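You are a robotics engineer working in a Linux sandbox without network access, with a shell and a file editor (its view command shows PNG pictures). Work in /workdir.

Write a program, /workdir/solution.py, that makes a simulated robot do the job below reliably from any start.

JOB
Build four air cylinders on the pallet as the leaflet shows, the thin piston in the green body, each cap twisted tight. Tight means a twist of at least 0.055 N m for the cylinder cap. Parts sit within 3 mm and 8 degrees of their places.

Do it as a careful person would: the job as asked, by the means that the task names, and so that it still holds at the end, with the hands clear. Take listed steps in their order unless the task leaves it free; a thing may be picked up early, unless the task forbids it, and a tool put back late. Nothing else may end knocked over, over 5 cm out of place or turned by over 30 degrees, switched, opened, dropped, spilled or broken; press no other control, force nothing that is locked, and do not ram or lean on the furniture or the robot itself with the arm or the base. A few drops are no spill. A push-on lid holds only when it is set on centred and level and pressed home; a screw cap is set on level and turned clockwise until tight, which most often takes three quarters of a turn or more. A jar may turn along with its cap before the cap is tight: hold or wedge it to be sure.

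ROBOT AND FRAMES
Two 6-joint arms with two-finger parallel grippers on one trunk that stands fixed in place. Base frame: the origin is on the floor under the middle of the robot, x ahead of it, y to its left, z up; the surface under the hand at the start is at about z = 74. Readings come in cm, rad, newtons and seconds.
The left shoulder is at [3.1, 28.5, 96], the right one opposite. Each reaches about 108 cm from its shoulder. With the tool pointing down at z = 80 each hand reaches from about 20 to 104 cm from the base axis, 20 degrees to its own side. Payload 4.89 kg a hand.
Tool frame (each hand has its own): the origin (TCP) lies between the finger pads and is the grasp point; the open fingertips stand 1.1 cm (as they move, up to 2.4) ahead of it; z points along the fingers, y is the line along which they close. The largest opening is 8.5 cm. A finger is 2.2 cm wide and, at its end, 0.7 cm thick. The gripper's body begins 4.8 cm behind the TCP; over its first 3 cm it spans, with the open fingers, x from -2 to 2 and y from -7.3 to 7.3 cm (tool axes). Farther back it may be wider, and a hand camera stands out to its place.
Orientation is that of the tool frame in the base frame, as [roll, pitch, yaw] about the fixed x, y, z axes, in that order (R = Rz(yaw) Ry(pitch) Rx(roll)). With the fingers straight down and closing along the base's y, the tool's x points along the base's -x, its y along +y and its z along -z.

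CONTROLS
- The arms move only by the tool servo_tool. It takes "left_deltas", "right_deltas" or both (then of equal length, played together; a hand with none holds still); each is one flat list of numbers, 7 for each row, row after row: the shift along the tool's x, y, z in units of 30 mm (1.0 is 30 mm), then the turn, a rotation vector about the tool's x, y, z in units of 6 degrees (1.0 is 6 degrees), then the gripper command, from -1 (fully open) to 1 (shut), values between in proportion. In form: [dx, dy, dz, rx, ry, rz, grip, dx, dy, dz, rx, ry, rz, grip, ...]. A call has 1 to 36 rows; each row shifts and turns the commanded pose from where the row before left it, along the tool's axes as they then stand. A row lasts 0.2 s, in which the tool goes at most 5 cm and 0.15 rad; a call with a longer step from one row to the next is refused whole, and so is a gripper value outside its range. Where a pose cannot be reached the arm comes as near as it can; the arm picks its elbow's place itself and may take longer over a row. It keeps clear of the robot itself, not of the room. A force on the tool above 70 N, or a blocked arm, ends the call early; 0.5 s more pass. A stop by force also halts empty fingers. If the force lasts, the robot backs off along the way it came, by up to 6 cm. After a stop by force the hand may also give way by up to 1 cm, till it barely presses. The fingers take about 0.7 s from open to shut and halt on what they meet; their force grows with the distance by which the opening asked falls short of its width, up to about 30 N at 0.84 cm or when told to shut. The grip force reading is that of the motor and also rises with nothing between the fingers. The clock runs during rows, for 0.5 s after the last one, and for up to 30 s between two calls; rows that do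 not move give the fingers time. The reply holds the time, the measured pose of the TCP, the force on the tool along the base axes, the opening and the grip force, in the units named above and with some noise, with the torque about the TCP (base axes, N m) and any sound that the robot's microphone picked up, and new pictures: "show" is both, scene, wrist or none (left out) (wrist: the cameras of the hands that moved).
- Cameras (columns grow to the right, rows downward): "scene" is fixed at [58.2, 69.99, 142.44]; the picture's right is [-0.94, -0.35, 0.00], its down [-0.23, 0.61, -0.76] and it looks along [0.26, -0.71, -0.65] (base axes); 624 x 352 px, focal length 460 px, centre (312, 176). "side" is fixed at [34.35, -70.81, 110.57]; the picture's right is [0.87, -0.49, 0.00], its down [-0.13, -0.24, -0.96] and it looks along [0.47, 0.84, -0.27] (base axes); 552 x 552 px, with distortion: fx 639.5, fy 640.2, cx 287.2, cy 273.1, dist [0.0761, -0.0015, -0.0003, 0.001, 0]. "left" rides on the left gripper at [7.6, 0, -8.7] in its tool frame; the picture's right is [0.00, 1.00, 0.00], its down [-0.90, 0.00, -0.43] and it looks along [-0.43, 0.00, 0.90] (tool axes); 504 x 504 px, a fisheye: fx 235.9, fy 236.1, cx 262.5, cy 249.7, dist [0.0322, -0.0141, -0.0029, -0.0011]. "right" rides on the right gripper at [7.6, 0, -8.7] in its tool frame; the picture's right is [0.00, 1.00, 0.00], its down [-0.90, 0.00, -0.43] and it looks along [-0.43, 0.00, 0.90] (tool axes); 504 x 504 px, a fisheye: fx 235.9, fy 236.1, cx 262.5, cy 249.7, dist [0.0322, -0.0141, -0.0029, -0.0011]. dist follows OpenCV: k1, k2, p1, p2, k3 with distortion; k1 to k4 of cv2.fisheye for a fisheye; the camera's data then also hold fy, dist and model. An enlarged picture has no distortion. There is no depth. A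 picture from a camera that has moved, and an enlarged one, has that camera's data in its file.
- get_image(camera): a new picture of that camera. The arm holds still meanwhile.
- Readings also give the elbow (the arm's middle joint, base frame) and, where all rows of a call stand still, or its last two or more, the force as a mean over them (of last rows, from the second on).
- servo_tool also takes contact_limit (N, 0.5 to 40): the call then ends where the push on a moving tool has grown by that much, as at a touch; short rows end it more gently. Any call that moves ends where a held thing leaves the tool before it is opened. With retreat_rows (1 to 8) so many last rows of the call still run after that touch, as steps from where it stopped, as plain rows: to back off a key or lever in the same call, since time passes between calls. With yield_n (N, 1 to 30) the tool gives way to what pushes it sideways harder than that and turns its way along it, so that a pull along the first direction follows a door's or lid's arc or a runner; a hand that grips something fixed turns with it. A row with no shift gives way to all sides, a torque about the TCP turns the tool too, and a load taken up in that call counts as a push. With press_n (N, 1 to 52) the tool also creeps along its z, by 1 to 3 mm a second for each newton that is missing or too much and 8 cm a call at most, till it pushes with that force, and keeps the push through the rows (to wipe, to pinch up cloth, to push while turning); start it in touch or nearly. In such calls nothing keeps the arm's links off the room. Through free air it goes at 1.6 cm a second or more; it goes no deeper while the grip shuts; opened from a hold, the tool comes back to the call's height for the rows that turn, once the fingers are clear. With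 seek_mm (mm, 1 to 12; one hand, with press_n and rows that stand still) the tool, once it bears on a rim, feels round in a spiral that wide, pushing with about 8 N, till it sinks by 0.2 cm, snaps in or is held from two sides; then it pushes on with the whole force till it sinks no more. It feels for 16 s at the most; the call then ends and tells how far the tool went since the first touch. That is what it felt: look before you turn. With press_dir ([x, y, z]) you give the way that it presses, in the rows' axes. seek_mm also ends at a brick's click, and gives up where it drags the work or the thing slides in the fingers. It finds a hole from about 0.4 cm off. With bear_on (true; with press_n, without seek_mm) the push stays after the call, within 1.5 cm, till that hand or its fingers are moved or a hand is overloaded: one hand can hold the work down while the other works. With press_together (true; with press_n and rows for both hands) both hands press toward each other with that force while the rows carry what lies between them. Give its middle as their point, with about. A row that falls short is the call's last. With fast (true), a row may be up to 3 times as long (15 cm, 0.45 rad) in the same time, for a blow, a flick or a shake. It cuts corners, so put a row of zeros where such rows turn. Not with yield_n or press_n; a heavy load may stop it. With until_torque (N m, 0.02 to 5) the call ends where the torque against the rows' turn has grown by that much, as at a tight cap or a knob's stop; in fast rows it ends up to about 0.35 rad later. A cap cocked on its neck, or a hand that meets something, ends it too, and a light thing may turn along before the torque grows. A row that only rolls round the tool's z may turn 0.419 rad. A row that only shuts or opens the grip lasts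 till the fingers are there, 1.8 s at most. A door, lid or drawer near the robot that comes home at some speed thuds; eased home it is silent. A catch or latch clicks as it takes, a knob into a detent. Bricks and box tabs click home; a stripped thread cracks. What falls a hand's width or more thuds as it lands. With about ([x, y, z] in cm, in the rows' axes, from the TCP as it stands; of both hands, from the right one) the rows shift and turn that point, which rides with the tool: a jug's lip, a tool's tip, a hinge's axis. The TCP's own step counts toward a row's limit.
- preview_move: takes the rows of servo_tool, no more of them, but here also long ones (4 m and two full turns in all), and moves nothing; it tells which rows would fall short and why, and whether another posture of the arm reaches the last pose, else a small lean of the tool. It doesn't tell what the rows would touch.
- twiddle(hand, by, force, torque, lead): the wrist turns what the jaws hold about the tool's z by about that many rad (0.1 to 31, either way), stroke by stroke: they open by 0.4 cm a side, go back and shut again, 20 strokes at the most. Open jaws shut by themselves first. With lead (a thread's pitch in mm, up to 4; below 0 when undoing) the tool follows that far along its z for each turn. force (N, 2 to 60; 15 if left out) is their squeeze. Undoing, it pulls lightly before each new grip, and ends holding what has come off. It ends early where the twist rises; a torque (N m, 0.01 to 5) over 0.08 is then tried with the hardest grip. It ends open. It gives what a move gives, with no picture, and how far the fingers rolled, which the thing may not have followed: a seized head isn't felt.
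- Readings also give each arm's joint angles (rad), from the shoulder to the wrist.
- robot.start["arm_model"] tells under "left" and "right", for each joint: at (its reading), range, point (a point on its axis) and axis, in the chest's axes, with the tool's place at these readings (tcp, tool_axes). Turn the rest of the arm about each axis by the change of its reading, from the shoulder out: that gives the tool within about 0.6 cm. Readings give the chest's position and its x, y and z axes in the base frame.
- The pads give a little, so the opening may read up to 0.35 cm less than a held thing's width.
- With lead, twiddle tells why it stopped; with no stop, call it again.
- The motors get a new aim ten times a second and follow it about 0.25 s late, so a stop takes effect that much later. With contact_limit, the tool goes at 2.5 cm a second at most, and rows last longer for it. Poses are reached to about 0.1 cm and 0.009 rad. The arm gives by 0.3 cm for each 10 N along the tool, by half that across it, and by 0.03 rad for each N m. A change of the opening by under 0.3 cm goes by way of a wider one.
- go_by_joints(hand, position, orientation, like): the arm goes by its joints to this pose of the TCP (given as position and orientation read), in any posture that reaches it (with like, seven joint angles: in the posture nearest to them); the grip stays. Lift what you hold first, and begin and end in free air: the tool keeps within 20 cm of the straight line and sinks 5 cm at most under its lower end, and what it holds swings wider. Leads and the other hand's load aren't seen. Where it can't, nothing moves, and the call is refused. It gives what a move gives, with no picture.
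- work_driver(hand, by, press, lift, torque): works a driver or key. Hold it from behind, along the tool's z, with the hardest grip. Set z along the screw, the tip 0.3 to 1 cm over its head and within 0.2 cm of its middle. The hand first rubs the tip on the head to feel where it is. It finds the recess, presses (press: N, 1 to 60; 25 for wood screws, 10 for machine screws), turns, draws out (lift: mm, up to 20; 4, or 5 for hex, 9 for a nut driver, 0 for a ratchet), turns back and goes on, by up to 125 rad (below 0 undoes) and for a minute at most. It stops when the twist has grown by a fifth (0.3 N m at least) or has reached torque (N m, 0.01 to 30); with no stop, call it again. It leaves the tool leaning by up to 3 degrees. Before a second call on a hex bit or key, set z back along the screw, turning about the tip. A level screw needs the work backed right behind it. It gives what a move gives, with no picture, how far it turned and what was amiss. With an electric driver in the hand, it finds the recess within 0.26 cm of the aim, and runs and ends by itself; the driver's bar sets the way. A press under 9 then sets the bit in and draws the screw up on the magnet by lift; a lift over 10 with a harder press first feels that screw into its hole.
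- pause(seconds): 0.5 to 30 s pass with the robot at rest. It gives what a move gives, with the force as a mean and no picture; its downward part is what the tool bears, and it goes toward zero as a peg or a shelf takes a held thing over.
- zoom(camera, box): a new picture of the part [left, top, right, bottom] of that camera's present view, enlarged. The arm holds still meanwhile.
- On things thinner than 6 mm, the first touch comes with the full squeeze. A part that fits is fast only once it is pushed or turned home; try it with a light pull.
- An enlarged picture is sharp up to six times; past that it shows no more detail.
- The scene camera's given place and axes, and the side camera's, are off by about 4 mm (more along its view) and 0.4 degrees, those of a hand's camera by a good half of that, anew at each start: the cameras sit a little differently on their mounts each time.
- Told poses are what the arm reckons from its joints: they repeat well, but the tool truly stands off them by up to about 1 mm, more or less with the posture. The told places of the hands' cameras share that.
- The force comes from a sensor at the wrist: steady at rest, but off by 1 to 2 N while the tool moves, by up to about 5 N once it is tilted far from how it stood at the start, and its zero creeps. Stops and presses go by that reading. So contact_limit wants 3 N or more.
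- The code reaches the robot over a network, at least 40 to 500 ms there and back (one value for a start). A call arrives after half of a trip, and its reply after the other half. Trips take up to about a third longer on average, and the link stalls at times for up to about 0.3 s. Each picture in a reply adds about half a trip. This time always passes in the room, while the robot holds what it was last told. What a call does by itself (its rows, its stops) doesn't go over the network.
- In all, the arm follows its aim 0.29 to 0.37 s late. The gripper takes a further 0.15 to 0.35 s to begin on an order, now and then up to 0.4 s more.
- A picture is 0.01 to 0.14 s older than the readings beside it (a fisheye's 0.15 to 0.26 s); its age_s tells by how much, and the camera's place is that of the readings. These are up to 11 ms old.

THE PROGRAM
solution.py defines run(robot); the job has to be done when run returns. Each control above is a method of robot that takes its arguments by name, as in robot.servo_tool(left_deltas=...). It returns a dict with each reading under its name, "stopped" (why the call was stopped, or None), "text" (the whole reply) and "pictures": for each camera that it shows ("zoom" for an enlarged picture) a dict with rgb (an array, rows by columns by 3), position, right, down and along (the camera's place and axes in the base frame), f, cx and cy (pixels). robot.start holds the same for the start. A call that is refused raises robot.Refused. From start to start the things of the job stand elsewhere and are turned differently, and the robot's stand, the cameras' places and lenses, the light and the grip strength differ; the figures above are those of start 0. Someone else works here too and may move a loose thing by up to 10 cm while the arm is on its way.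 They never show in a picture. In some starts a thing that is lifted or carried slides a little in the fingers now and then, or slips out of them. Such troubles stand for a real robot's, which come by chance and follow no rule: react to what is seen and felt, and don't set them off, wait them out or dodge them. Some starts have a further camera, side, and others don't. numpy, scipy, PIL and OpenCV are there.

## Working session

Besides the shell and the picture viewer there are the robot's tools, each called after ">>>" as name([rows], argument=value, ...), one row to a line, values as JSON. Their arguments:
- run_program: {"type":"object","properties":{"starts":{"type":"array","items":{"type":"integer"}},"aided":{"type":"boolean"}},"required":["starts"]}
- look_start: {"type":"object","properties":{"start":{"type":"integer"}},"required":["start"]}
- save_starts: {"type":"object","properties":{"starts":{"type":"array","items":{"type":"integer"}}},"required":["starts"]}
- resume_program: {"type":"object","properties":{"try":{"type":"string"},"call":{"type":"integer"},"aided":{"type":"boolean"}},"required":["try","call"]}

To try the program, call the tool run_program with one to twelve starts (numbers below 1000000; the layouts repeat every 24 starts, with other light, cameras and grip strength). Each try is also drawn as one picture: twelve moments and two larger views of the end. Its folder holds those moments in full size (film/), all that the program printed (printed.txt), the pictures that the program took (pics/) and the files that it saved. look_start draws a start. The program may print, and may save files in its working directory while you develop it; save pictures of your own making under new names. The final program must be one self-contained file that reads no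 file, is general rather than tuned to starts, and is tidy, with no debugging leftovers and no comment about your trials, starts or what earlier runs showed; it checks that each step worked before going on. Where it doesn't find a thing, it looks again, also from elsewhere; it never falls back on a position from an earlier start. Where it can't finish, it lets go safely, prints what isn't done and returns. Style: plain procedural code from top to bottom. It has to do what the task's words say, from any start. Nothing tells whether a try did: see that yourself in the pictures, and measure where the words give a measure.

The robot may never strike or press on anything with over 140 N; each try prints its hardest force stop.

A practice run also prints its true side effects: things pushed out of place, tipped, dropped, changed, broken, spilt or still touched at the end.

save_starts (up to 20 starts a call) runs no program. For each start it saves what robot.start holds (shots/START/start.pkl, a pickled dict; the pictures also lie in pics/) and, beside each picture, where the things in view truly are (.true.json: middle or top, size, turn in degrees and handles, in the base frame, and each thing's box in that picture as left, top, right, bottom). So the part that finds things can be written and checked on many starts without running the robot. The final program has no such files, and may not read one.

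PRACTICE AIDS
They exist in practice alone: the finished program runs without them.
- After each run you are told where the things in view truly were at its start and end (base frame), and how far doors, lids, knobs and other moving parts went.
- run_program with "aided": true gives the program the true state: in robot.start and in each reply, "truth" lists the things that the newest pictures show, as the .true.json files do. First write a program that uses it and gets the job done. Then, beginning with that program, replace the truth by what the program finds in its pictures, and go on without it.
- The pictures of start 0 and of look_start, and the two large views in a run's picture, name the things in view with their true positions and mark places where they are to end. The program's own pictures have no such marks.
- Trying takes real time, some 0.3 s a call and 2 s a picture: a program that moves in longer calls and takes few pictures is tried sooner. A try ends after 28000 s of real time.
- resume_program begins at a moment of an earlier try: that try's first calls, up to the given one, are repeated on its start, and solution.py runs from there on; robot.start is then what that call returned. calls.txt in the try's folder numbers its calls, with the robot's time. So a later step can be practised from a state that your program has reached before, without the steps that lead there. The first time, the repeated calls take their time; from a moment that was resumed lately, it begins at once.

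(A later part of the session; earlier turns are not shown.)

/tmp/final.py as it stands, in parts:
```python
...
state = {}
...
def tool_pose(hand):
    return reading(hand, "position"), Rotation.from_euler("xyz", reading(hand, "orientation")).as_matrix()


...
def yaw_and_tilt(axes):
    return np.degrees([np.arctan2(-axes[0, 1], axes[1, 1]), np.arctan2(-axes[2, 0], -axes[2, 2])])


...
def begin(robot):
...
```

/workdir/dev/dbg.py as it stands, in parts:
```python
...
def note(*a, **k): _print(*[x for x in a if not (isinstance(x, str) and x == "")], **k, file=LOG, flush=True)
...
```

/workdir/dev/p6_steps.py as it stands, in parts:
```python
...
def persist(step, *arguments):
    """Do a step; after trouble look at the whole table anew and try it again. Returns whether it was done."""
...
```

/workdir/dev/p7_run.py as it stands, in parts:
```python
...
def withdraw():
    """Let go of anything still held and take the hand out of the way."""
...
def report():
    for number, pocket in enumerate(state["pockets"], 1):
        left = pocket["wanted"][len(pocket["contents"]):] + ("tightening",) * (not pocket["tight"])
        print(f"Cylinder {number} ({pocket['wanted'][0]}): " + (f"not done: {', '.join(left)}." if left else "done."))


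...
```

```bash
cd /workdir && cat dev/p6_steps.py dev/p7_run.py
```

```text
def overview(ys):
    """Pictures of the table from above, two from each of these places along it."""
    views = []
    for y in ys:
        hand = "left" if y > 0 else "right"
        use(hand)
        set_gap(hand, 8.5)
        axes = tool_axes(0, 5)
        travel(hand, np.array([76, y, 114]) - axes @ CAMERA_PLACE, axes)
        views += [look(hand, np.array([x, y, TABLE]), 15) for x in (70, 93)]
    note("overview", ys, [save(v, "tile") and 0 for v in views][0])
    return views


def locate_pallet(views):
    """Find the pallet and so its pockets; its label tells at first which way round it stands. Returns whether found."""
    plan = plan_view(views, PALLET_TOP)
    position, axes, share = find_pallet(plan)
    note("pallet", position, "%.2f" % share)
    if share < 0.45:
        return False
    if not state["pallet"]:
        label = [*LABEL[:2], 0] + grid(0.1, 0.5, 2.3, 0)
        contrasts = [contrast_at(plan, position + label @ (axes @ turned(a)).T) for a in (0, np.pi)]
        if max(contrasts) < 2 * min(contrasts):
            return False
        axes = axes @ turned(np.pi * np.argmax(contrasts))
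    state["pallet"] = (position, axes)
    for pocket in state["pockets"]:
        pocket["place"] = position + axes @ [*pocket["seat"], 0]
    return True


def missing(kind):
    """How many parts of a kind are still needed beyond those whose places are known."""
    needed = sum(p["wanted"][len(p["contents"]):].count(kind) for p in state["pockets"])
    return needed - sum(p["kind"] == kind for p in state["parts"])


def find_fallen(views, kind, place):
    """The part of a kind that close views show near a place, unless it is a known one or has dropped into its place.

    Among the things of the next workplace, some of which look alike, it has to be seen more surely.
    """
    rests = np.array([*place[:2], PALLET_TOP - 1.2]) + grid(0.25, 3.25, 3.25, 2.25) * [1, 1, 1.62]
    foot, axes, share = fit_fallen([without_known(view, kind) for view in views], kind, rests)
    home = any(kind in p["wanted"][:len(p["contents"]) + 1] and np.linalg.norm((foot - p["place"])[:2]) < 0.35
               and foot[2] < mouth_of(p)[2] - 0.2 for p in state["pockets"])
    strange = state["mapped"] and np.hypot(*(state["fixed"][:, :2] - foot[:2]).T).min() < 1.5
    note("EXAMINE", kind, place.round(1), (foot + PARTS[kind][0] / 2 * axes[:, 2]).round(2), axes[:, 2].round(2), "%.2f" % share, "home" * home, "strange" * int(strange))
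    if home or share < (0.42 if kind == "spring" else 0.55) + 0.17 * strange:
        return None
    return {"kind": kind, "foot": foot, "axes": axes}


def examine(kind, place):
    """Look from several sides for a part that lies near a place in any way, and add it to the known ones."""
    views = []
    for hand, pose in viewpoints(place):
        use(hand)
        set_gap(hand, 2.3)
        travel(hand, *pose)
        views.append(look(hand, place + UP, 6.5))
    note("", [save({**v, "kind": kind, "place": place}, "stray") and 0 for v in views] and "", end="")
    part = find_fallen(views, kind, place) if views else None
    if part:
        state["parts"].append(part)
    return part


def has_dropped_in(pocket):
    """If a part of the kind that a pocket needs next is missing, look whether it has dropped into its place there."""
    layer = len(pocket["contents"])
    if layer == 4 or not missing(pocket["wanted"][layer]):
        return False
    if is_seated(hover(mouth_of(pocket), 8.5), pocket, layer):
        pocket["contents"].append(pocket["wanted"][layer])
    return len(pocket["contents"]) > layer


def map_obstacles(views):
    """Take all that is no part as an obstacle, for good once every part has been found."""
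    if not state["mapped"]:
        state["fixed"] = np.vstack([state["leaflets"], find_others(views)])
        state["mapped"] = not any(map(missing, PARTS))


def survey(near=None):
    """Find the pallet, the parts still needed and the obstacles; look again from elsewhere for what is missing.

    near: where something went wrong. Every part that has moved since the last survey is then looked at closely.
    """
    views, known, located = [], state["parts"], False
    for ys in ((38, 14, -10, -32), (-42, -21, 6, 26, 46)):
        views += overview(ys)
        if not locate_pallet(views):
            continue
        state["leaflets"], state["parts"], located = find_leaflets(views), [], True
        for kind in filter(missing, PARTS):
            same = [p for p in known if p["kind"] == kind and p["axes"][2, 2] > 0.99]
            found = [p for p in find_parts(views, kind) if near is None or parts_at(p["foot"], same, 0)]
            state["parts"] += found[:missing(kind)]
        map_obstacles(views)
        note("parts", " ".join("%s(%.0f,%.0f)" % (p["kind"][:4], *p["foot"][:2]) for p in state["parts"]))
        for pocket in state["pockets"]:
            if near is not None and np.linalg.norm((pocket["place"] - near)[:2]) < 12:
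                has_dropped_in(pocket)
        for kind in filter(missing, PARTS):
            for place in likely_places(views, kind, state["pallet"][0] if near is None else near)[:missing(kind) + 4]:
                if examine(kind, place) and not missing(kind):
                    break
            map_obstacles(views)
        if not any(map(missing, PARTS)):
            break
    if not located:
        raise Trouble("the pallet was not found")


def forget(part):
    state["parts"] = [p for p in state["parts"] if p is not part]


def grasp(hand, part, width, tolerance):
    """Shut the fingers on a part and lift it."""
    position, axes = tool_pose(hand)
    gap = set_gap(hand, max(width - 1.0, 0))
    note("  gap", gap, width, reading(hand, "gripper_force"))
    if abs(gap - width) > tolerance:
        raise Trouble(f"the fingers missed the {part['kind']}")
    state["held"] = {"kind": part["kind"], "gap": gap, "foot": axes.T @ (part["foot"] - position) * [1, 0, 1],
                     "axes": axes.T @ part["axes"]}
    move(hand, position + HOVER * UP, step=1.2)


def pick(hand, part, yaw, tilt):
    """Take a part that stands upright."""
    kind, foot = part["kind"], part["foot"]
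    ground = foot[2] if foot[2] > TABLE + 0.3 else TABLE
    height, radius, _ = PARTS[kind]
    width = GRIPS[family(kind)][0]
    lift = grip_height(kind) * UP
    set_gap(hand, 2 * radius + 1.2)
    travel(hand, *tip_pose(foot + lift + HOVER * UP, yaw, tilt, width))
    forget(part)
    for reach, above in ((1.0, height - lift[2] + 1.0), (0.2, 0.0)):
        view = look(hand, foot + 0.7 * height * UP, radius + reach + 0.9)
        foot, _, share = fit_part([view], kind, foot, np.eye(3), reach, (1, 1, 0.1, 1e-4, 1e-4))
        note("  see", kind, foot, "%.2f" % share, save(view, "pick") and "")
        foot[2] = ground
        if share < LEAST_SHARE[family(kind)]:
            raise Trouble(f"the {kind} is not where it was")
        aim, goal = state["aim"][hand], tip_pose(foot + lift + above * UP, yaw, tilt, width)
        if follow(hand, line(aim, goal, 0.5 if above else 0.3), contact_limit=4):
            note("  touch", tool_pose(hand)[0] - goal[0], reading(hand, "ft_force"))
            if np.linalg.norm(tool_pose(hand)[0] - goal[0]) > 0.2:
                raise Trouble(f"the hand touched something on its way to the {kind}")
    grasp(hand, {"kind": kind, "foot": foot, "axes": np.eye(3)}, width, 0.25)


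def held_foot(hand):
    position, axes = tool_pose(hand)
    return position + axes @ state["held"]["foot"]


def see_held(hand, view):
    """Measure how the part sits in the fingers, and hide it in the picture."""
    held = state["held"]
    height, radius, _ = PARTS[held["kind"]]
    position, axes = tool_pose(hand)
    foot, upright, share = fit_part([view], held["kind"], held_foot(hand), axes @ held["axes"], 0.2,
                                    (0.15, 0.1, 0.15, 0.03, 0.03))
    note("  held", foot - held_foot(hand), np.degrees(upright[:2, 2]).round(1), "%.2f" % share, "gap", view["gap"], end="")
    if share < LEAST_SHARE[family(held["kind"])] or upright[2, 2] < np.cos(0.055):
        raise Trouble(f"the {held['kind']} does not sit right in the fingers")
    held.update(foot=axes.T @ (foot - position), axes=axes.T @ upright)
    top = 0.45 if "piston" in held["kind"] else height
    outline = foot + np.vstack([ring("", radius + 0.06, z)[1] for z in (-0.03, top)]) @ upright.T
    cv2.fillConvexPoly(view["hidden"], cv2.convexHull(np.rint(project(view, outline)).astype(np.int32)), 255)


def see_mouth(view, pocket, reach):
    """Measure the middle of the opening that takes a pocket's next part."""
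    mouth, spread = mouth_of(pocket), (1, 1, 0.05, 1e-4, 1e-4)
    if pocket["contents"]:
        height = PARTS[pocket["wanted"][0]][0] * UP
        place, _, share = fit_part([view], pocket["wanted"][0], mouth - height, np.eye(3), reach, spread)
        place = place + height
    else:
        place, _ = best_shift(view, pocket_model, mouth, np.eye(3), grid(0.04, reach, reach, 0), 0.04)
        place, _, share = fit_model([view], pocket_model, place, np.eye(3), [*spread, 1e-4])
    note("  mouth", place - mouth, "%.2f" % share)
    if share < 0.4:
        raise Trouble("the pocket is not where it was")
    pocket["place"] = np.array([*place[:2], PALLET_TOP])
    return place


def bring_over(hand, point):
    """Bring the foot of the held part down to a point, each time by the same way, so that the arm's error repeats."""
    goal, axes = state["aim"][hand][0] + point - held_foot(hand), state["aim"][hand][1]
    way = np.array([[-0.3, -0.3, 0.5]] * 2 + [[0, 0, 0.5]] * 2 + [[0, 0, 0.25], [0, 0, 0]])
    for gain in (1.0, 0.6, 0.6):
        poses = line(state["aim"][hand], (goal + 0.5 * UP, axes), 0.8) + [(goal + shift, axes) for shift in way]
        if follow(hand, poses, settle=0):
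            raise Trouble("the hand was stopped over the pocket")
        miss = held_foot(hand) - point
        note("  miss", miss, end="")
        if np.linalg.norm(miss[:2]) < 0.03:
            break
        goal = goal - gain * miss


def let_go(hand):
    set_gap(hand, float(reading(hand, "finger_gap")) + 1.0)
    state["held"] = None
    rise(hand, HOVER)


def sink(hand, mouth, least, most):
    """Lower the held part into an opening; if it meets the rim, push, then feel round. Returns whether it went in."""
    bring_over(hand, mouth + 0.15 * UP)
    lower(hand, most + 0.15)
    note("\n  sunk", held_foot(hand) - mouth, reading(hand, "ft_force"))
    for push in ({"press_n": 4}, {"press_n": 7, "seek_mm": 3}):
        if mouth[2] - held_foot(hand)[2] < least:
            follow(hand, [state["aim"][hand]], settle=3, press_dir=downward(hand), **push)
            note("  sought", push, held_foot(hand) - mouth, reading(hand, "ft_force"), extra(state["now"]))
    return mouth[2] - held_foot(hand)[2] > least


def is_seated(hand, pocket, layer):
    """Look whether the part of a layer sits in its place in a pocket, and the body under it in its own."""
    body, kind = pocket["wanted"][0], pocket["wanted"][layer]
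    view = look(hand, pocket["place"] + (PARTS[body][0] - POCKET_DEPTH) * UP, 3.2)
    note("", save(view, "done") and "", end="")
    outermost, foot = (kind, foot_in(pocket, layer)) if kind == "cap" else (body, foot_in(pocket, 0))
    place, axes, share = fit_part([view], outermost, foot, np.eye(3), 0.6, (1, 1, 0.5, 0.05, 0.05))
    note("  seated", place - foot, np.degrees(axes[:2, 2]).round(1), "%.2f" % share)
    if share < 0.45 or axes[2, 2] < np.cos(0.05) or not -0.15 < place[2] - foot[2] < 0.22:
        return False
    pocket["place"] = np.array([*place[:2], PALLET_TOP])
    if kind == body:
        return True
    if kind == "cap":
        top = project(view, place + ring("", 1.4, PARTS[kind][0])[1])
        return np.median(sample(channel(view, "yellow"), top) / (sample(channel(view, "grey"), top) + 1)) > 0.25
    foot = place + foot_in(pocket, layer) - foot_in(pocket, 0)
    spins = np.arange(16) * np.pi / 8 if kind == "spring" else [0]
    score = max(best_shift(view, top_model(kind), foot, turned(a), grid(0.04, 0.3, 0.3, 0), 0.04)[1] for a in spins)
    note("  top %.2f" % score)
    return score > 0.38


def insert(hand, pocket, yaw, tilt):
    """Put the held part into a pocket or into the body there."""
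    kind = state["held"]["kind"]
    least, most = {"body": (POCKET_DEPTH - 0.2, POCKET_DEPTH + 0.3), "cap": (CAP_SKIRT - 0.2, CAP_SKIRT + 0.3)}.get(
        family(kind), (0.4, grip_height(kind) + 0.2))
    axes = tool_axes(yaw, tilt)
    travel(hand, mouth_of(pocket) + HOVER * UP - axes @ state["held"]["foot"], axes)
    for attempt in range(4):
        view = look(hand, (mouth_of(pocket) + held_foot(hand)) / 2 + 0.5 * UP, 3.2 if attempt else 4.2)
        note("", save(view, "ins") and "", end="")
        see_held(hand, view)
        mouth = see_mouth(view, pocket, 0.25 if attempt else 0.9)
        if attempt and sink(hand, mouth, least, most):
            break
        move(hand, state["aim"][hand][0] + mouth + (2.2 if kind == "cap" else 0.8) * UP - held_foot(hand), step=1.0)
    else:
        raise Trouble(f"the {kind} would not go in")
    if kind == "cap":
        bear(hand, mouth_of(pocket), 6)
        bear(hand, mouth_of(pocket), 6, 25)
    elif family(kind) != "body":
        rise(hand, 0.1)
    let_go(hand)
    if not is_seated(hand, pocket, len(pocket["contents"])):
        raise Trouble(f"the {kind} is not seen in its place")
    pocket["contents"].append(kind)


def set_down(hand, spot, yaw, tilt):
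    """Lower the held part until it touches the table, and let it go. Returns where its foot then was."""
    axes = tool_axes(yaw, tilt)
    travel(hand, spot + 7 * UP - axes @ state["held"]["foot"], axes)
    if not lower(hand, 4.5, 0.4):
        lower(hand, 3.5)
    foot = held_foot(hand)
    note("  set down", foot, reading(hand, "finger_gap"))
    let_go(hand)
    return np.array([*foot[:2], TABLE])


def stand_up(part):
    """Turn a fallen part over in the fingers and set it on the table. Returns it as it then lies."""
    kind = part["kind"]
    least, hand, grip, setting = plan_righting(part)
    if least < LEAST_ROOM:
        raise Trouble(f"the fallen {kind} cannot be reached")
    position, axes, width, opening = grip
    note("RIGHT", kind, middle_of(part).round(1), "room %.1f" % least, hand, yaw_and_tilt(axes).round(0), "width %.2f %.2f" % (width, opening), setting, "t", state["now"]["time"])
    state["failed"].append((position, axes[:, 1]))
    use(hand)
    set_gap(hand, opening)
    travel(hand, position + HOVER * UP, axes)
    forget(part)
    lower(hand, HOVER, 0.25)
    if tool_pose(hand)[0][2] > position[2] + 0.7:
        raise Trouble(f"the hand touched something on its way to the {kind}")
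    grasp(hand, part, width - 0.3, 0.7)
    state["failed"].pop()
    part = examine(kind, set_down(hand, *setting))
    if part is None:
        raise Trouble(f"the {kind} is not where it was set down")
    return part


def load_on(hand, point):
    """The force on the tool (N), and last the torque on it about the upright through a point (N m)."""
    force, lever = reading(hand, "ft_force"), (tool_pose(hand)[0] - point) / 100
    return np.append(force, (reading(hand, "ft_torque") + np.cross(lever, force))[2])


def bear(hand, middle, force, degrees=0, ease=0):
    """Press straight down, shifted by ease, and turn clockwise about the upright through middle."""
    aim, axes = state["aim"][hand]
    turns = [turned(-a) for a in np.linspace(0, np.radians(degrees), max(int(degrees / 2.5), 4) + 1)[1:]]
    poses = [(middle + turn @ (aim + ease - middle), turn @ axes) for turn in turns]
    follow(hand, poses, settle=0, press_n=force, press_dir=downward(hand))
    note("  bear", force, degrees, tool_pose(hand)[0].round(2), load_on(hand, middle), reading(hand, "finger_gap"), state["now"]["stopped"] or "")


def tighten(pocket):
    """Turn a cap home with the fingertips on its top: their push keeps the body from turning along."""
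    hand = hover(mouth_of(pocket) + CAP_RISE * UP, 2.3, -60)
    if not is_seated(hand, pocket, 3):
        if is_seated(hand, pocket, 2):
            pocket["contents"].pop()
        raise Trouble("the cap is not seen in its place")
    top, axes = mouth_of(pocket) + CAP_RISE * UP, state["aim"][hand][1]
    move(hand, top + 0.7 * UP - axes @ [1.1 * (axes[2, 0] < -0.05), 0, tip_depth(2.3)], step=1.5)
    zero = np.mean([load_on(hand, top) for _ in range(3) if call("pause", seconds=0.5)], axis=0)
    if not lower(hand, 1.2):
        raise Trouble("the fingertips found no cap")
    note("  zero", zero, "touch", tool_pose(hand)[0] + axes @ [1.1 * (axes[2, 0] < -0.05), 0, tip_depth(2.3)] - top)
    twists, tight, level = [], False, tool_pose(hand)[0][2]
    for force, degrees in ((18, 0), (33, 0), (46, 0), (46, 25)) + ((46, 8.75),) * 4:
        bear(hand, top, force, degrees, GIVE[0] * (load_on(hand, top) - zero)[:3] * [1, 1, 0])
        twists.append((load_on(hand, top) - zero)[3])
        tight = len(twists) > 5 and sum(twist - twists[2] > TWIST for twist in twists[3:]) > 1
        if tight or tool_pose(hand)[0][2] < level - 0.3:
            break
    rise(hand, HOVER)
    note("  twists", np.array(twists))
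    if not tight:
        raise Trouble("the cap did not come tight")
    if not is_seated(hand, pocket, 3):
        raise Trouble("the cap is not seen in its place")
    pocket["tight"] = True


def choose_part(kind):
    """The part of a kind to take next: one that can be had, and first of all one that lies in the way on the pallet."""
    parts = [p for p in state["parts"] if p["kind"] == kind]
    if not parts:
        raise Trouble(f"no {kind} was found")
    parts.sort(key=lambda p: (failures_at(middle_of(p)) > 4, not on_pallet(p["foot"], 0), -p["foot"][1]))
    return next((p for p in parts if plan_carry(kind, p["foot"], free_spot(), 40)[0] >= LEAST_ROOM), parts[0])


def add_part(pocket, kind):
    """Fetch a part and put it in, by way of the table where it has fallen over or no one hand serves both places."""
    part = choose_part(kind)
    for _ in range(5):
        if part["axes"][2, 2] < 0.99:
            part = stand_up(part)
            continue
        plan, spot = plan_carry(kind, part["foot"], mouth_of(pocket), 22.5), None
        if plan[0] < 0.8:
            detour = plan_carry(kind, part["foot"], free_spot(), 40)
            if min(detour[0], plan_carry(kind, free_spot(), mouth_of(pocket), 22.5)[0]) > plan[0] + 0.3:
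                plan, spot = detour, free_spot()
        least, hand, tilt, yaw, end_yaw = plan
        note("ADD", kind, part["foot"][:2].round(1), "->", mouth_of(pocket)[:2].round(1), "room %.1f" % least, hand, "tilt", tilt, "yaws", yaw, end_yaw, "via", spot, "t", state["now"]["time"])
        if least < LEAST_ROOM:
            raise Trouble(f"the {kind} cannot be reached")
        use(hand)
        pick(hand, part, yaw, tilt)
        if spot is None:
            return insert(hand, pocket, end_yaw, tilt)
        part = {"kind": kind, "foot": set_down(hand, spot, end_yaw, tilt), "axes": np.eye(3)}
        state["parts"].append(part)
    raise Trouble(f"the {kind} cannot be brought to its pocket")


def build(pocket, layer):
    """Add a layer's part to a cylinder that is ready for it, and tighten it if it is the cap."""
    if len(pocket["contents"]) == layer and not has_dropped_in(pocket):
        add_part(pocket, pocket["wanted"][layer])
    if layer == 3 and len(pocket["contents"]) == 4:
        tighten(pocket)


def recover():
    """After a failed step: go up, and set what the hand still holds on the table."""
    hand, held = state["hand"], state["held"]
    if not held or abs(reading(hand, "finger_gap") - held["gap"]) > 0.3:
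        state["held"] = None
        set_gap(hand, max(float(reading(hand, "finger_gap")), 5.2))
    rise(hand, max(0, CARRY_HEIGHT - 2 - tool_pose(hand)[0][2]))
    if state["held"]:
        spot, tilt = free_spot(), yaw_and_tilt(state["aim"][hand][1])[1]
        set_down(hand, spot, best_yaw(hand, spot + UP, tilt, 5.2)[1], tilt)


def persist(step, *arguments):
    """Do a step; after trouble look at the whole table anew and try it again. Returns whether it was done."""
    for _ in range(8):
        try:
            if state["trouble"] is not None:
                recover()
                survey(state["trouble"])
                state["trouble"] = None
            step(*arguments)
            return True
        except (Trouble, state["robot"].Refused) as trouble:
            print(f"Trouble: {trouble}.")
            note("", snap("trouble"), "t", state["now"]["time"], tool_pose(state["hand"])[0])
            state["trouble"] = tool_pose(state["hand"])[0] if state["trouble"] is None else state["trouble"]
    return False


def prepare():
    """Calibrate both hand cameras, each before another background if need be, and survey the table."""
    for hand in SIDES:
        use(hand)
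        for y in (20, 12, 28):
            travel(hand, np.array([60, y * SIDES[hand], 102.0]), tool_axes(0, 0))
            if calibrate(hand):
                break
        else:
            print(f"The {hand} camera could not be calibrated; its given place is used.")
    survey()


def withdraw():
    """Let go of anything still held and take the hand out of the way."""
    try:
        if state["trouble"] is not None:
            recover()
        park(state["hand"])
    except (Trouble, state["robot"].Refused) as trouble:
        print(f"Not done: clearing the hands, as {trouble}.")


def report():
    for number, pocket in enumerate(state["pockets"], 1):
        left = pocket["wanted"][len(pocket["contents"]):] + ("tightening",) * (not pocket["tight"])
        print(f"Cylinder {number} ({pocket['wanted'][0]}): " + (f"not done: {', '.join(left)}." if left else "done."))


def run(robot):
    begin(robot)
    if persist(prepare):
        for layer, pocket in product(range(4), sorted(state["pockets"], key=lambda p: -p["place"][1])):
            persist(build, pocket, layer)
    note("", snap("end"))
    withdraw()
    report()
```

```bash
cd /workdir && ls runs/034_start12 runs/034_start12/pics | head -40; ls runs/034_start12/pics | wc -l; cat runs/034_start12/printed.txt; cat dev/mk2.sh dev/dbg.py; cat dev/show.py
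```

```text
runs/034_start12:
calls.txt
film
film.png
pics
printed.txt
solution.py

runs/034_start12/pics:
000_left.json
000_left.png
000_right.json
000_right.png
000_scene.json
000_scene.png
000_side.json
000_side.png
001_left.json
001_left.png
002_right.json
002_right.png
005_zoom.json
005_zoom.png
008_zoom.json
008_zoom.png
013_zoom.json
013_zoom.png
015_zoom.json
015_zoom.png
021_zoom.json
021_zoom.png
022_zoom.json
022_zoom.png
024_zoom.json
024_zoom.png
025_zoom.json
025_zoom.png
031_zoom.json
031_zoom.png
032_zoom.json
596
Trouble: the orange body is not seen in its place.
Trouble: the wide piston is not seen in its place.
Trouble: the wide piston is not seen in its place.
Trouble: the spring is not seen in its place.
Trouble: the fingers missed the spring.
Trouble: the fallen spring cannot be reached.
Trouble: the fingers missed the spring.
Trouble: no spring was found.
Trouble: the fallen spring cannot be reached.
Cylinder 1 (orange body): done.
Cylinder 2 (silver body): done.
Cylinder 3 (green body): done.
Cylinder 4 (orange body): done.
#!/bin/bash
cat /workdir/dev/p[0-9]_*.py /workdir/dev/dbg.py "$@" > /workdir/solution.py
import pickle
np.set_printoptions(precision=3, suppress=True, linewidth=200)
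def extra(r):
    return " | ".join(l for l in r["text"].split("\n") if not l.startswith(("time", "left_", "right_", "chest")))[:420]
def st(h, tag=""):
    r = state["now"]; p, R = tool_pose(h)
    print(tag, "t=%.1f" % r["time"], "p", p, "aim-p", (state["aim"][h][0] - p).round(2), "rpy", np.degrees(r[h + "_orientation"]).round(1), "F", r[h + "_ft_force"], "T", r[h + "_ft_torque"], "gap", r[h + "_finger_gap"], "gf", r[h + "_gripper_force"], extra(r))
COUNT=[0]
LOG = open("log.txt", "w")
_print = print
def note(*a, **k): _print(*[x for x in a if not (isinstance(x, str) and x == "")], **k, file=LOG, flush=True)
def print(*a, **k): _print(*a, **k); note(*a, **k)
def save(v, name):
    COUNT[0]+=1
    d={k: (x.astype(np.uint8) if k == "rgb" else x) for k, x in v.items() if k not in CHANNELS and isinstance(k, str)}
    d["meta"]=dict(hand=state.get("hand"), held=state.get("held"), pose=tool_pose(state["hand"]) if state.get("hand") else None, pockets=state.get("pockets"), parts=state.get("parts"), time=state["now"]["time"],
        state={k: x for k, x in state.items() if k not in ("robot", "now", "lens")} if name in ("done", "mark") else None)
    pickle.dump(d, open("%03d_%s.pkl" % (COUNT[0], name), "wb"))
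    note("#%d" % COUNT[0], end=" ") if name != "tile" else None
    return v
def snap(name):
    for c in ("scene",):
        r = state["robot"].get_image(camera=c); COUNT[0]+=1
        cv2.imwrite("%03d_%s_%s.png" % (COUNT[0], name, c), r["pictures"][c]["rgb"][..., ::-1])
    return "#%d" % COUNT[0]
def truths():
    out = []
    for c in ("scene", "left", "right"):
        for t in state["robot"].get_image(camera=c).get("truth", []):
            if not any(o["name"] == t["name"] and o["centre"] == t["centre"] for o in out): out.append(t)
    return out
def tfind(name, P, cam="left"):
    T = state["robot"].get_image(camera=cam)["truth"]
    t = min([t for t in T if name in t["name"]], key=lambda t: np.linalg.norm(np.array(t["centre"][:2]) - P[:2]))
    return t
def restore(robot, run, pkl, call_no=None):
    "set the state up as it was when a view was saved (resumed runs)"
    import re
    begin(robot)
    m = pickle.load(open("/workdir/runs/%s/%s" % (run, pkl), "rb"))["meta"]
    for k in m.get("state", {}): state[k] = m["state"][k]
    return m
"""show.py cols scale run:n,n,... : montage of saved views"""
from off import *
from PIL import ImageDraw
ims=[]
for a in sys.argv[3:]:
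    r,ns=a.split(":"); d=sorted(glob.glob(f"/workdir/runs/{r}*"))[-1]
    for n in ns.split(","):
        f=glob.glob(f"{d}/{int(n):03d}_*")[0]; im=pil(ld(f)) if f.endswith("pkl") else Image.open(f).convert("RGB")
        ImageDraw.Draw(im).text((4,4),f"{r[-3:]} {n}",fill=(255,0,0),font_size=22); ims.append(im)
mont(ims,"/workdir/m.png",int(sys.argv[1]),float(sys.argv[2]))
```

```bash
cd /workdir && dev/mk2.sh && tail -20 solution.py; grep -n "zoom" runs/034_start12/calls.txt | head -60
```

```text
        r = state["robot"].get_image(camera=c); COUNT[0]+=1
        cv2.imwrite("%03d_%s_%s.png" % (COUNT[0], name, c), r["pictures"][c]["rgb"][..., ::-1])
    return "#%d" % COUNT[0]
def truths():
    out = []
    for c in ("scene", "left", "right"):
        for t in state["robot"].get_image(camera=c).get("truth", []):
            if not any(o["name"] == t["name"] and o["centre"] == t["centre"] for o in out): out.append(t)
    return out
def tfind(name, P, cam="left"):
    T = state["robot"].get_image(camera=cam)["truth"]
    t = min([t for t in T if name in t["name"]], key=lambda t: np.linalg.norm(np.array(t["centre"][:2]) - P[:2]))
    return t
def restore(robot, run, pkl, call_no=None):
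    "set the state up as it was when a view was saved (resumed runs)"
    import re
    begin(robot)
    m = pickle.load(open("/workdir/runs/%s/%s" % (run, pkl), "rb"))["meta"]
    for k in m.get("state", {}): state[k] = m["state"][k]
    return m
5:5 4.7 s zoom
7:7 7.1 s zoom
11:11 14.6 s zoom
13:13 16.7 s zoom
17:17 25.4 s zoom
18:18 25.5 s zoom
20:20 28.9 s zoom
21:21 29.0 s zoom
25:25 40.1 s zoom
26:26 40.2 s zoom
28:28 43.3 s zoom
29:29 43.5 s zoom
33:33 73.0 s zoom
35:35 74.8 s zoom
40:40 83.8 s zoom
42:42 85.5 s zoom
48:48 96.5 s zoom
51:51 102.5 s zoom
53:53 104.3 s zoom
58:58 113.9 s zoom
60:60 115.7 s zoom
65:65 124.0 s zoom
68:68 132.5 s zoom
70:70 134.3 s zoom
82:82 168.8 s zoom
84:84 170.6 s zoom
89:89 180.4 s zoom
91:91 182.2 s zoom
100:100 204.0 s zoom
103:103 209.7 s zoom
105:105 211.5 s zoom
110:110 220.4 s zoom
112:112 222.2 s zoom
118:118 232.9 s zoom
124:124 247.2 s zoom
125:125 247.3 s zoom
127:127 250.5 s zoom
128:128 250.7 s zoom
132:132 261.2 s zoom
133:133 261.3 s zoom
135:135 264.6 s zoom
136:136 264.7 s zoom
138:138 278.5 s zoom
141:141 285.2 s zoom
143:143 287.7 s zoom
145:145 294.3 s zoom
148:148 314.7 s zoom
149:149 314.8 s zoom
151:151 317.9 s zoom
152:152 318.1 s zoom
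155:155 326.4 s zoom
156:156 326.5 s zoom
158:158 329.4 s zoom
159:159 329.6 s zoom
161:161 332.5 s zoom
162:162 332.6 s zoom
165:165 362.3 s zoom
169:169 374.1 s zoom
171:171 376.0 s zoom
176:176 386.1 s zoom
```

```bash
cd /workdir && ls runs/034_start12/pics/*.png | sed 's/.*\///' | tr '\n' ' ' | cut -c1-1500; echo; cat mont.py; ls runs/034_start12/film
```

```text
000_left.png 000_right.png 000_scene.png 000_side.png 001_left.png 002_right.png 005_zoom.png 008_zoom.png 013_zoom.png 015_zoom.png 021_zoom.png 022_zoom.png 024_zoom.png 025_zoom.png 031_zoom.png 032_zoom.png 034_zoom.png 035_zoom.png 041_zoom.png 043_zoom.png 049_zoom.png 052_zoom.png 059_zoom.png 063_zoom.png 065_zoom.png 072_zoom.png 074_zoom.png 080_zoom.png 084_zoom.png 086_zoom.png 102_zoom.png 104_zoom.png 110_zoom.png 112_zoom.png 123_zoom.png 126_zoom.png 128_zoom.png 134_zoom.png 136_zoom.png 143_zoom.png 150_zoom.png 151_zoom.png 153_zoom.png 154_zoom.png 159_zoom.png 160_zoom.png 162_zoom.png 163_zoom.png 166_zoom.png 169_zoom.png 171_zoom.png 174_zoom.png 178_zoom.png 179_zoom.png 181_zoom.png 182_zoom.png 185_zoom.png 186_zoom.png 188_zoom.png 189_zoom.png 192_zoom.png 193_zoom.png 197_zoom.png 201_zoom.png 203_zoom.png 209_zoom.png 211_zoom.png 220_zoom.png 223_zoom.png 225_zoom.png 231_zoom.png 233_zoom.png 240_zoom.png 244_zoom.png 246_zoom.png 259_zoom.png 261_zoom.png 266_zoom.png 269_zoom.png 277_zoom.png 284_zoom.png 285_zoom.png 287_zoom.png 288_zoom.png 292_zoom.png 293_zoom.png 295_zoom.png 296_zoom.png 299_zoom.png 302_zoom.png 304_zoom.png 309_zoom.png 311_zoom.png 318_zoom.png 323_zoom.png 324_zoom.png 326_zoom.png 327_zoom.png 331_zoom.png 332_zoom.png 334_zoom.png 335_zoom.png 338_zoom.png 342_zoom.png 344_zoom.png 349_zoom.png 351_zoom.png 360_zoom.png 363_zoom.png 365_zoom.png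 370_zoom.png 372_zoom.png 378_zoom.png 383_zoom.png 385_zoom.png 39

import sys
from PIL import Image, ImageDraw
def mont(files,out,cols=3,scale=1.0,label=True):
    ims=[Image.open(f).convert('RGB') if isinstance(f,str) else f for f in files]
    w=max(i.size[0] for i in ims); h=max(i.size[1] for i in ims)
    w=int(w*scale);h=int(h*scale)
    rows=(len(ims)+cols-1)//cols
    W=Image.new('RGB',(w*cols,h*rows))
    for k,m in enumerate(ims):
        m=m.resize((int(m.size[0]*scale),int(m.size[1]*scale)),Image.LANCZOS)
        if label and isinstance(files[k],str):
            ImageDraw.Draw(m).text((2,2),files[k].split('/')[-1],fill=(255,255,0))
        W.paste(m,((k%cols)*w,(k//cols)*h))
    W.save(out)
if __name__=='__main__':
    mont(sys.argv[4:],sys.argv[1],int(sys.argv[2]),float(sys.argv[3]))
00_0s.png
01_73s.png
02_114s.png
03_190s.png
04_315s.png
05_445s.png
06_693s.png
07_922s.png
08_1140s.png
09_1420s.png
10_1660s.png
11_2010s.png
```

```bash
cd /workdir && P=runs/034_start12/pics; python3 mont.py m.png 4 0.7 $P/084_zoom.png $P/086_zoom.png $P/102_zoom.png $P/123_zoom.png $P/126_zoom.png $P/128_zoom.png $P/134_zoom.png $P/136_zoom.png $P/143_zoom.png $P/166_zoom.png $P/169_zoom.png $P/174_zoom.png; sed -n 100,120p runs/034_start12/calls.txt
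```

```text
100 204.0 s zoom
101 206.7 s servo_tool
102 209.7 s servo_tool
103 209.7 s zoom
104 211.4 s servo_tool
105 211.5 s zoom
106 214.2 s servo_tool
107 216.2 s servo_tool
108 217.8 s servo_tool
109 220.4 s servo_tool
110 220.4 s zoom
111 222.1 s servo_tool
112 222.2 s zoom
113 224.5 s servo_tool
114 226.7 s servo_tool
115 229.2 s servo_tool
116 231.0 s servo_tool
117 232.8 s servo_tool
118 232.9 s zoom
119 235.3 s servo_tool
120 236.5 s servo_tool
```

View /workdir/m.png

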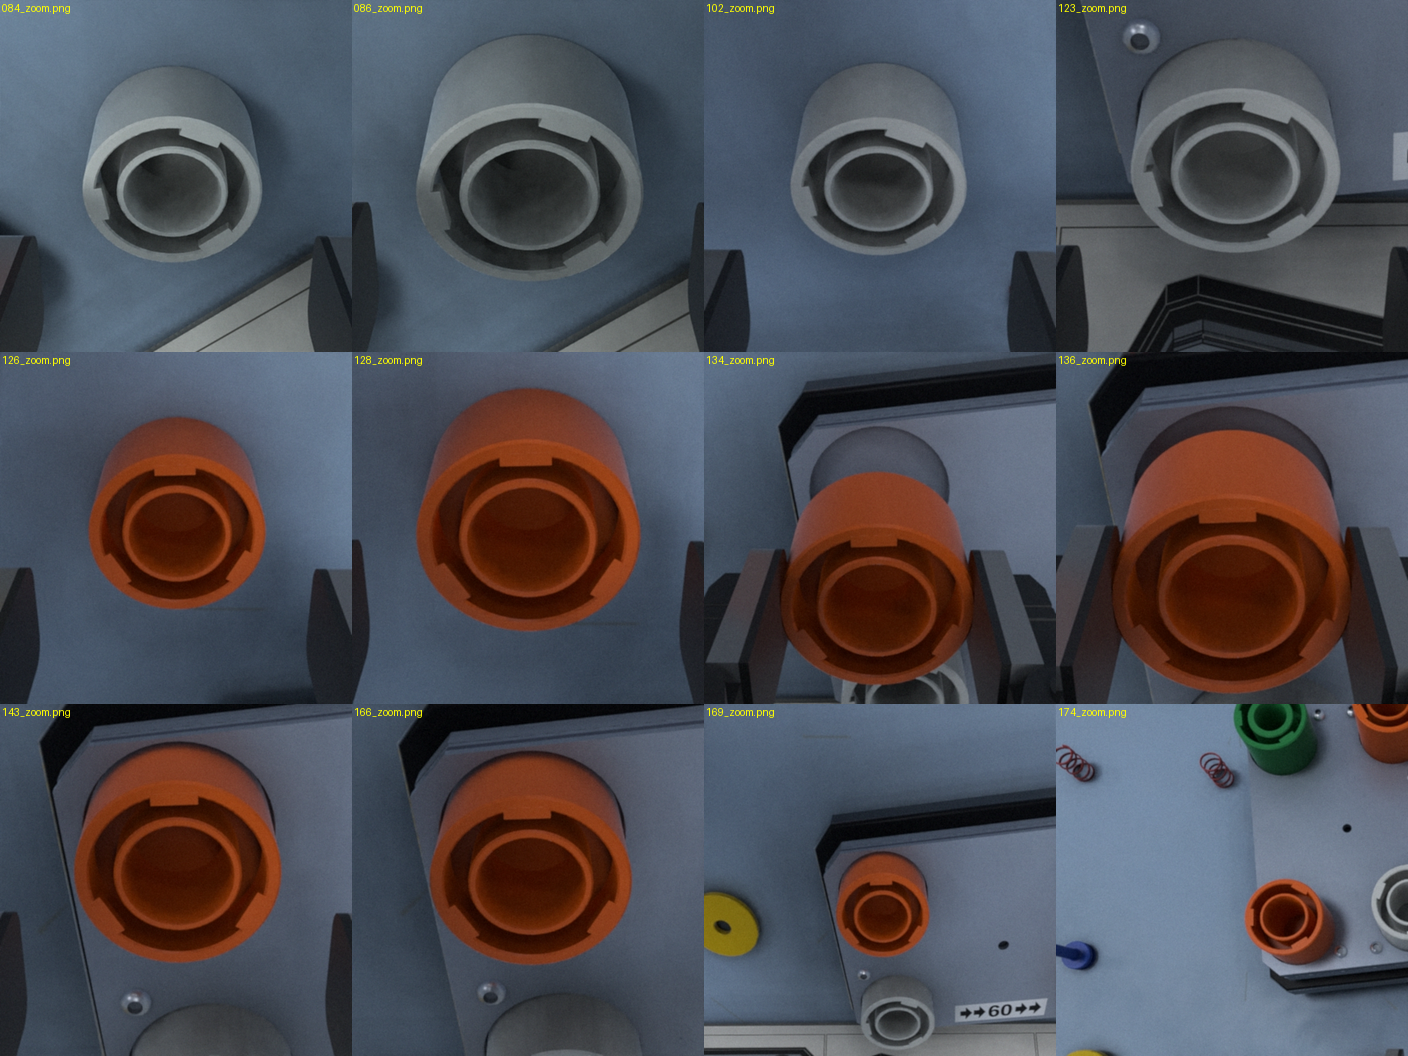

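```bash
cd /workdir && cat > dev/e23.py <<'EOF'
_is_seated = is_seated
FAILS = [0]
def is_seated(hand, pocket, layer):
    ok = _is_seated(hand, pocket, layer)
    note("  is_seated", hand, layer, ok, "pose", tool_pose(hand)[0], yaw_and_tilt(tool_pose(hand)[1]), "place", pocket["place"])
    FAILS[0] += not ok
    return ok
def run(robot):
    begin(robot)
    if persist(prepare):
        note("mounts", state["mount"])
        for layer, pocket in product(range(2), sorted(state["pockets"], key=lambda p: -p["place"][1])):
            persist(build, pocket, layer)
            if FAILS[0] > 2: break
    withdraw()
    report()
EOF
dev/mk2.sh dev/e23.py
```

```text
(no output)
```

>>> run_program(starts=[12])

```text
start 12: the program ran to its end; ended at 718 s after 307 calls; force stops 0; side effects: none; picture: runs/037_start12/film.png
truly, at the start (base frame, cm): assembly pallet middle [89.9, -1.7, 76.0], turned 6.0 degrees; wide-bore cylinder body middle [78.4, -11.8, 75.2], turned 2.0 degrees; wide piston middle [70.5, 26.0, 75.0], turned 69.0 degrees; coil spring middle [79.7, 5.1, 74.7], turned 170.0 degrees; narrow-bore cylinder body middle [86.2, 19.4, 75.1], turned -113.0 degrees; thin piston middle [95.1, 27.5, 75.0], turned -5.0 degrees; coil spring middle [86.5, -24.7, 74.7], turned 92.0 degrees; wide-bore cylinder body middle [93.8, 12.7, 75.2], turned 59.0 degrees; wide piston middle [92.1, 21.1, 75.0], turned 147.0 degrees; coil spring middle [76.1, 12.9, 74.7], turned 160.0 degrees; wide-bore cylinder body middle [85.0, 12.2, 75.2], turned 10.0 degrees; wide piston middle [70.5, -8.3, 75.0], turned -50.0 degrees; coil spring middle [69.4, 5.5, 74.7], turned -126.0 degrees; cylinder cap middle [94.4, -29.4, 74.4], turned 146.0 degrees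; cylinder cap middle [71.5, -30.9, 74.4], turned -79.0 degrees; cylinder cap middle [91.1, -17.1, 74.4], turned -26.0 degrees
truly, at the end (base frame, cm): assembly pallet middle [90.1, -1.7, 76.0], turned 7.0 degrees; wide-bore cylinder body middle [87.5, -7.8, 78.7], turned 2.0 degrees; wide piston middle [70.5, 26.0, 75.0], turned 69.0 degrees; coil spring middle [79.7, 5.1, 74.7], turned 170.0 degrees; narrow-bore cylinder body middle [86.1, 3.6, 78.6], turned -112.0 degrees; thin piston middle [95.1, 27.5, 75.0], turned -5.0 degrees; coil spring middle [86.5, -24.7, 74.7], turned 92.0 degrees; wide-bore cylinder body middle [94.0, -7.1, 78.7], turned 100.0 degrees; wide piston middle [92.1, 21.1, 75.0], turned 147.0 degrees; coil spring middle [76.1, 12.9, 74.7], turned 160.0 degrees; wide-bore cylinder body middle [92.7, 4.4, 78.7], turned 31.0 degrees; wide piston middle [70.5, -8.3, 75.0], turned -50.0 degrees; coil spring middle [69.4, 5.5, 74.7], turned -126.0 degrees; cylinder cap middle [94.4, -29.4, 74.4], turned 146.0 degrees; cylinder cap middle [71.5, -30.9, 74.4], turned -79.0 degrees; cylinder cap middle [91.1, -17.1, 74.4], turned -26.0 degrees
Trouble: the orange body is not seen in its place.
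Trouble: no orange body was found.
Trouble: no orange body was found.
Trouble: no orange body was found.
Cylinder 1 (orange body): not done: wide piston, spring, cap, tightening.
Cylinder 2 (silver body): not done: wide piston, spring, cap, tightening.
Cylinder 3 (green body): not done: thin piston, spring, cap, tightening.
Cylinder 4 (orange body): not done: wide piston, spring, cap, tightening.
```

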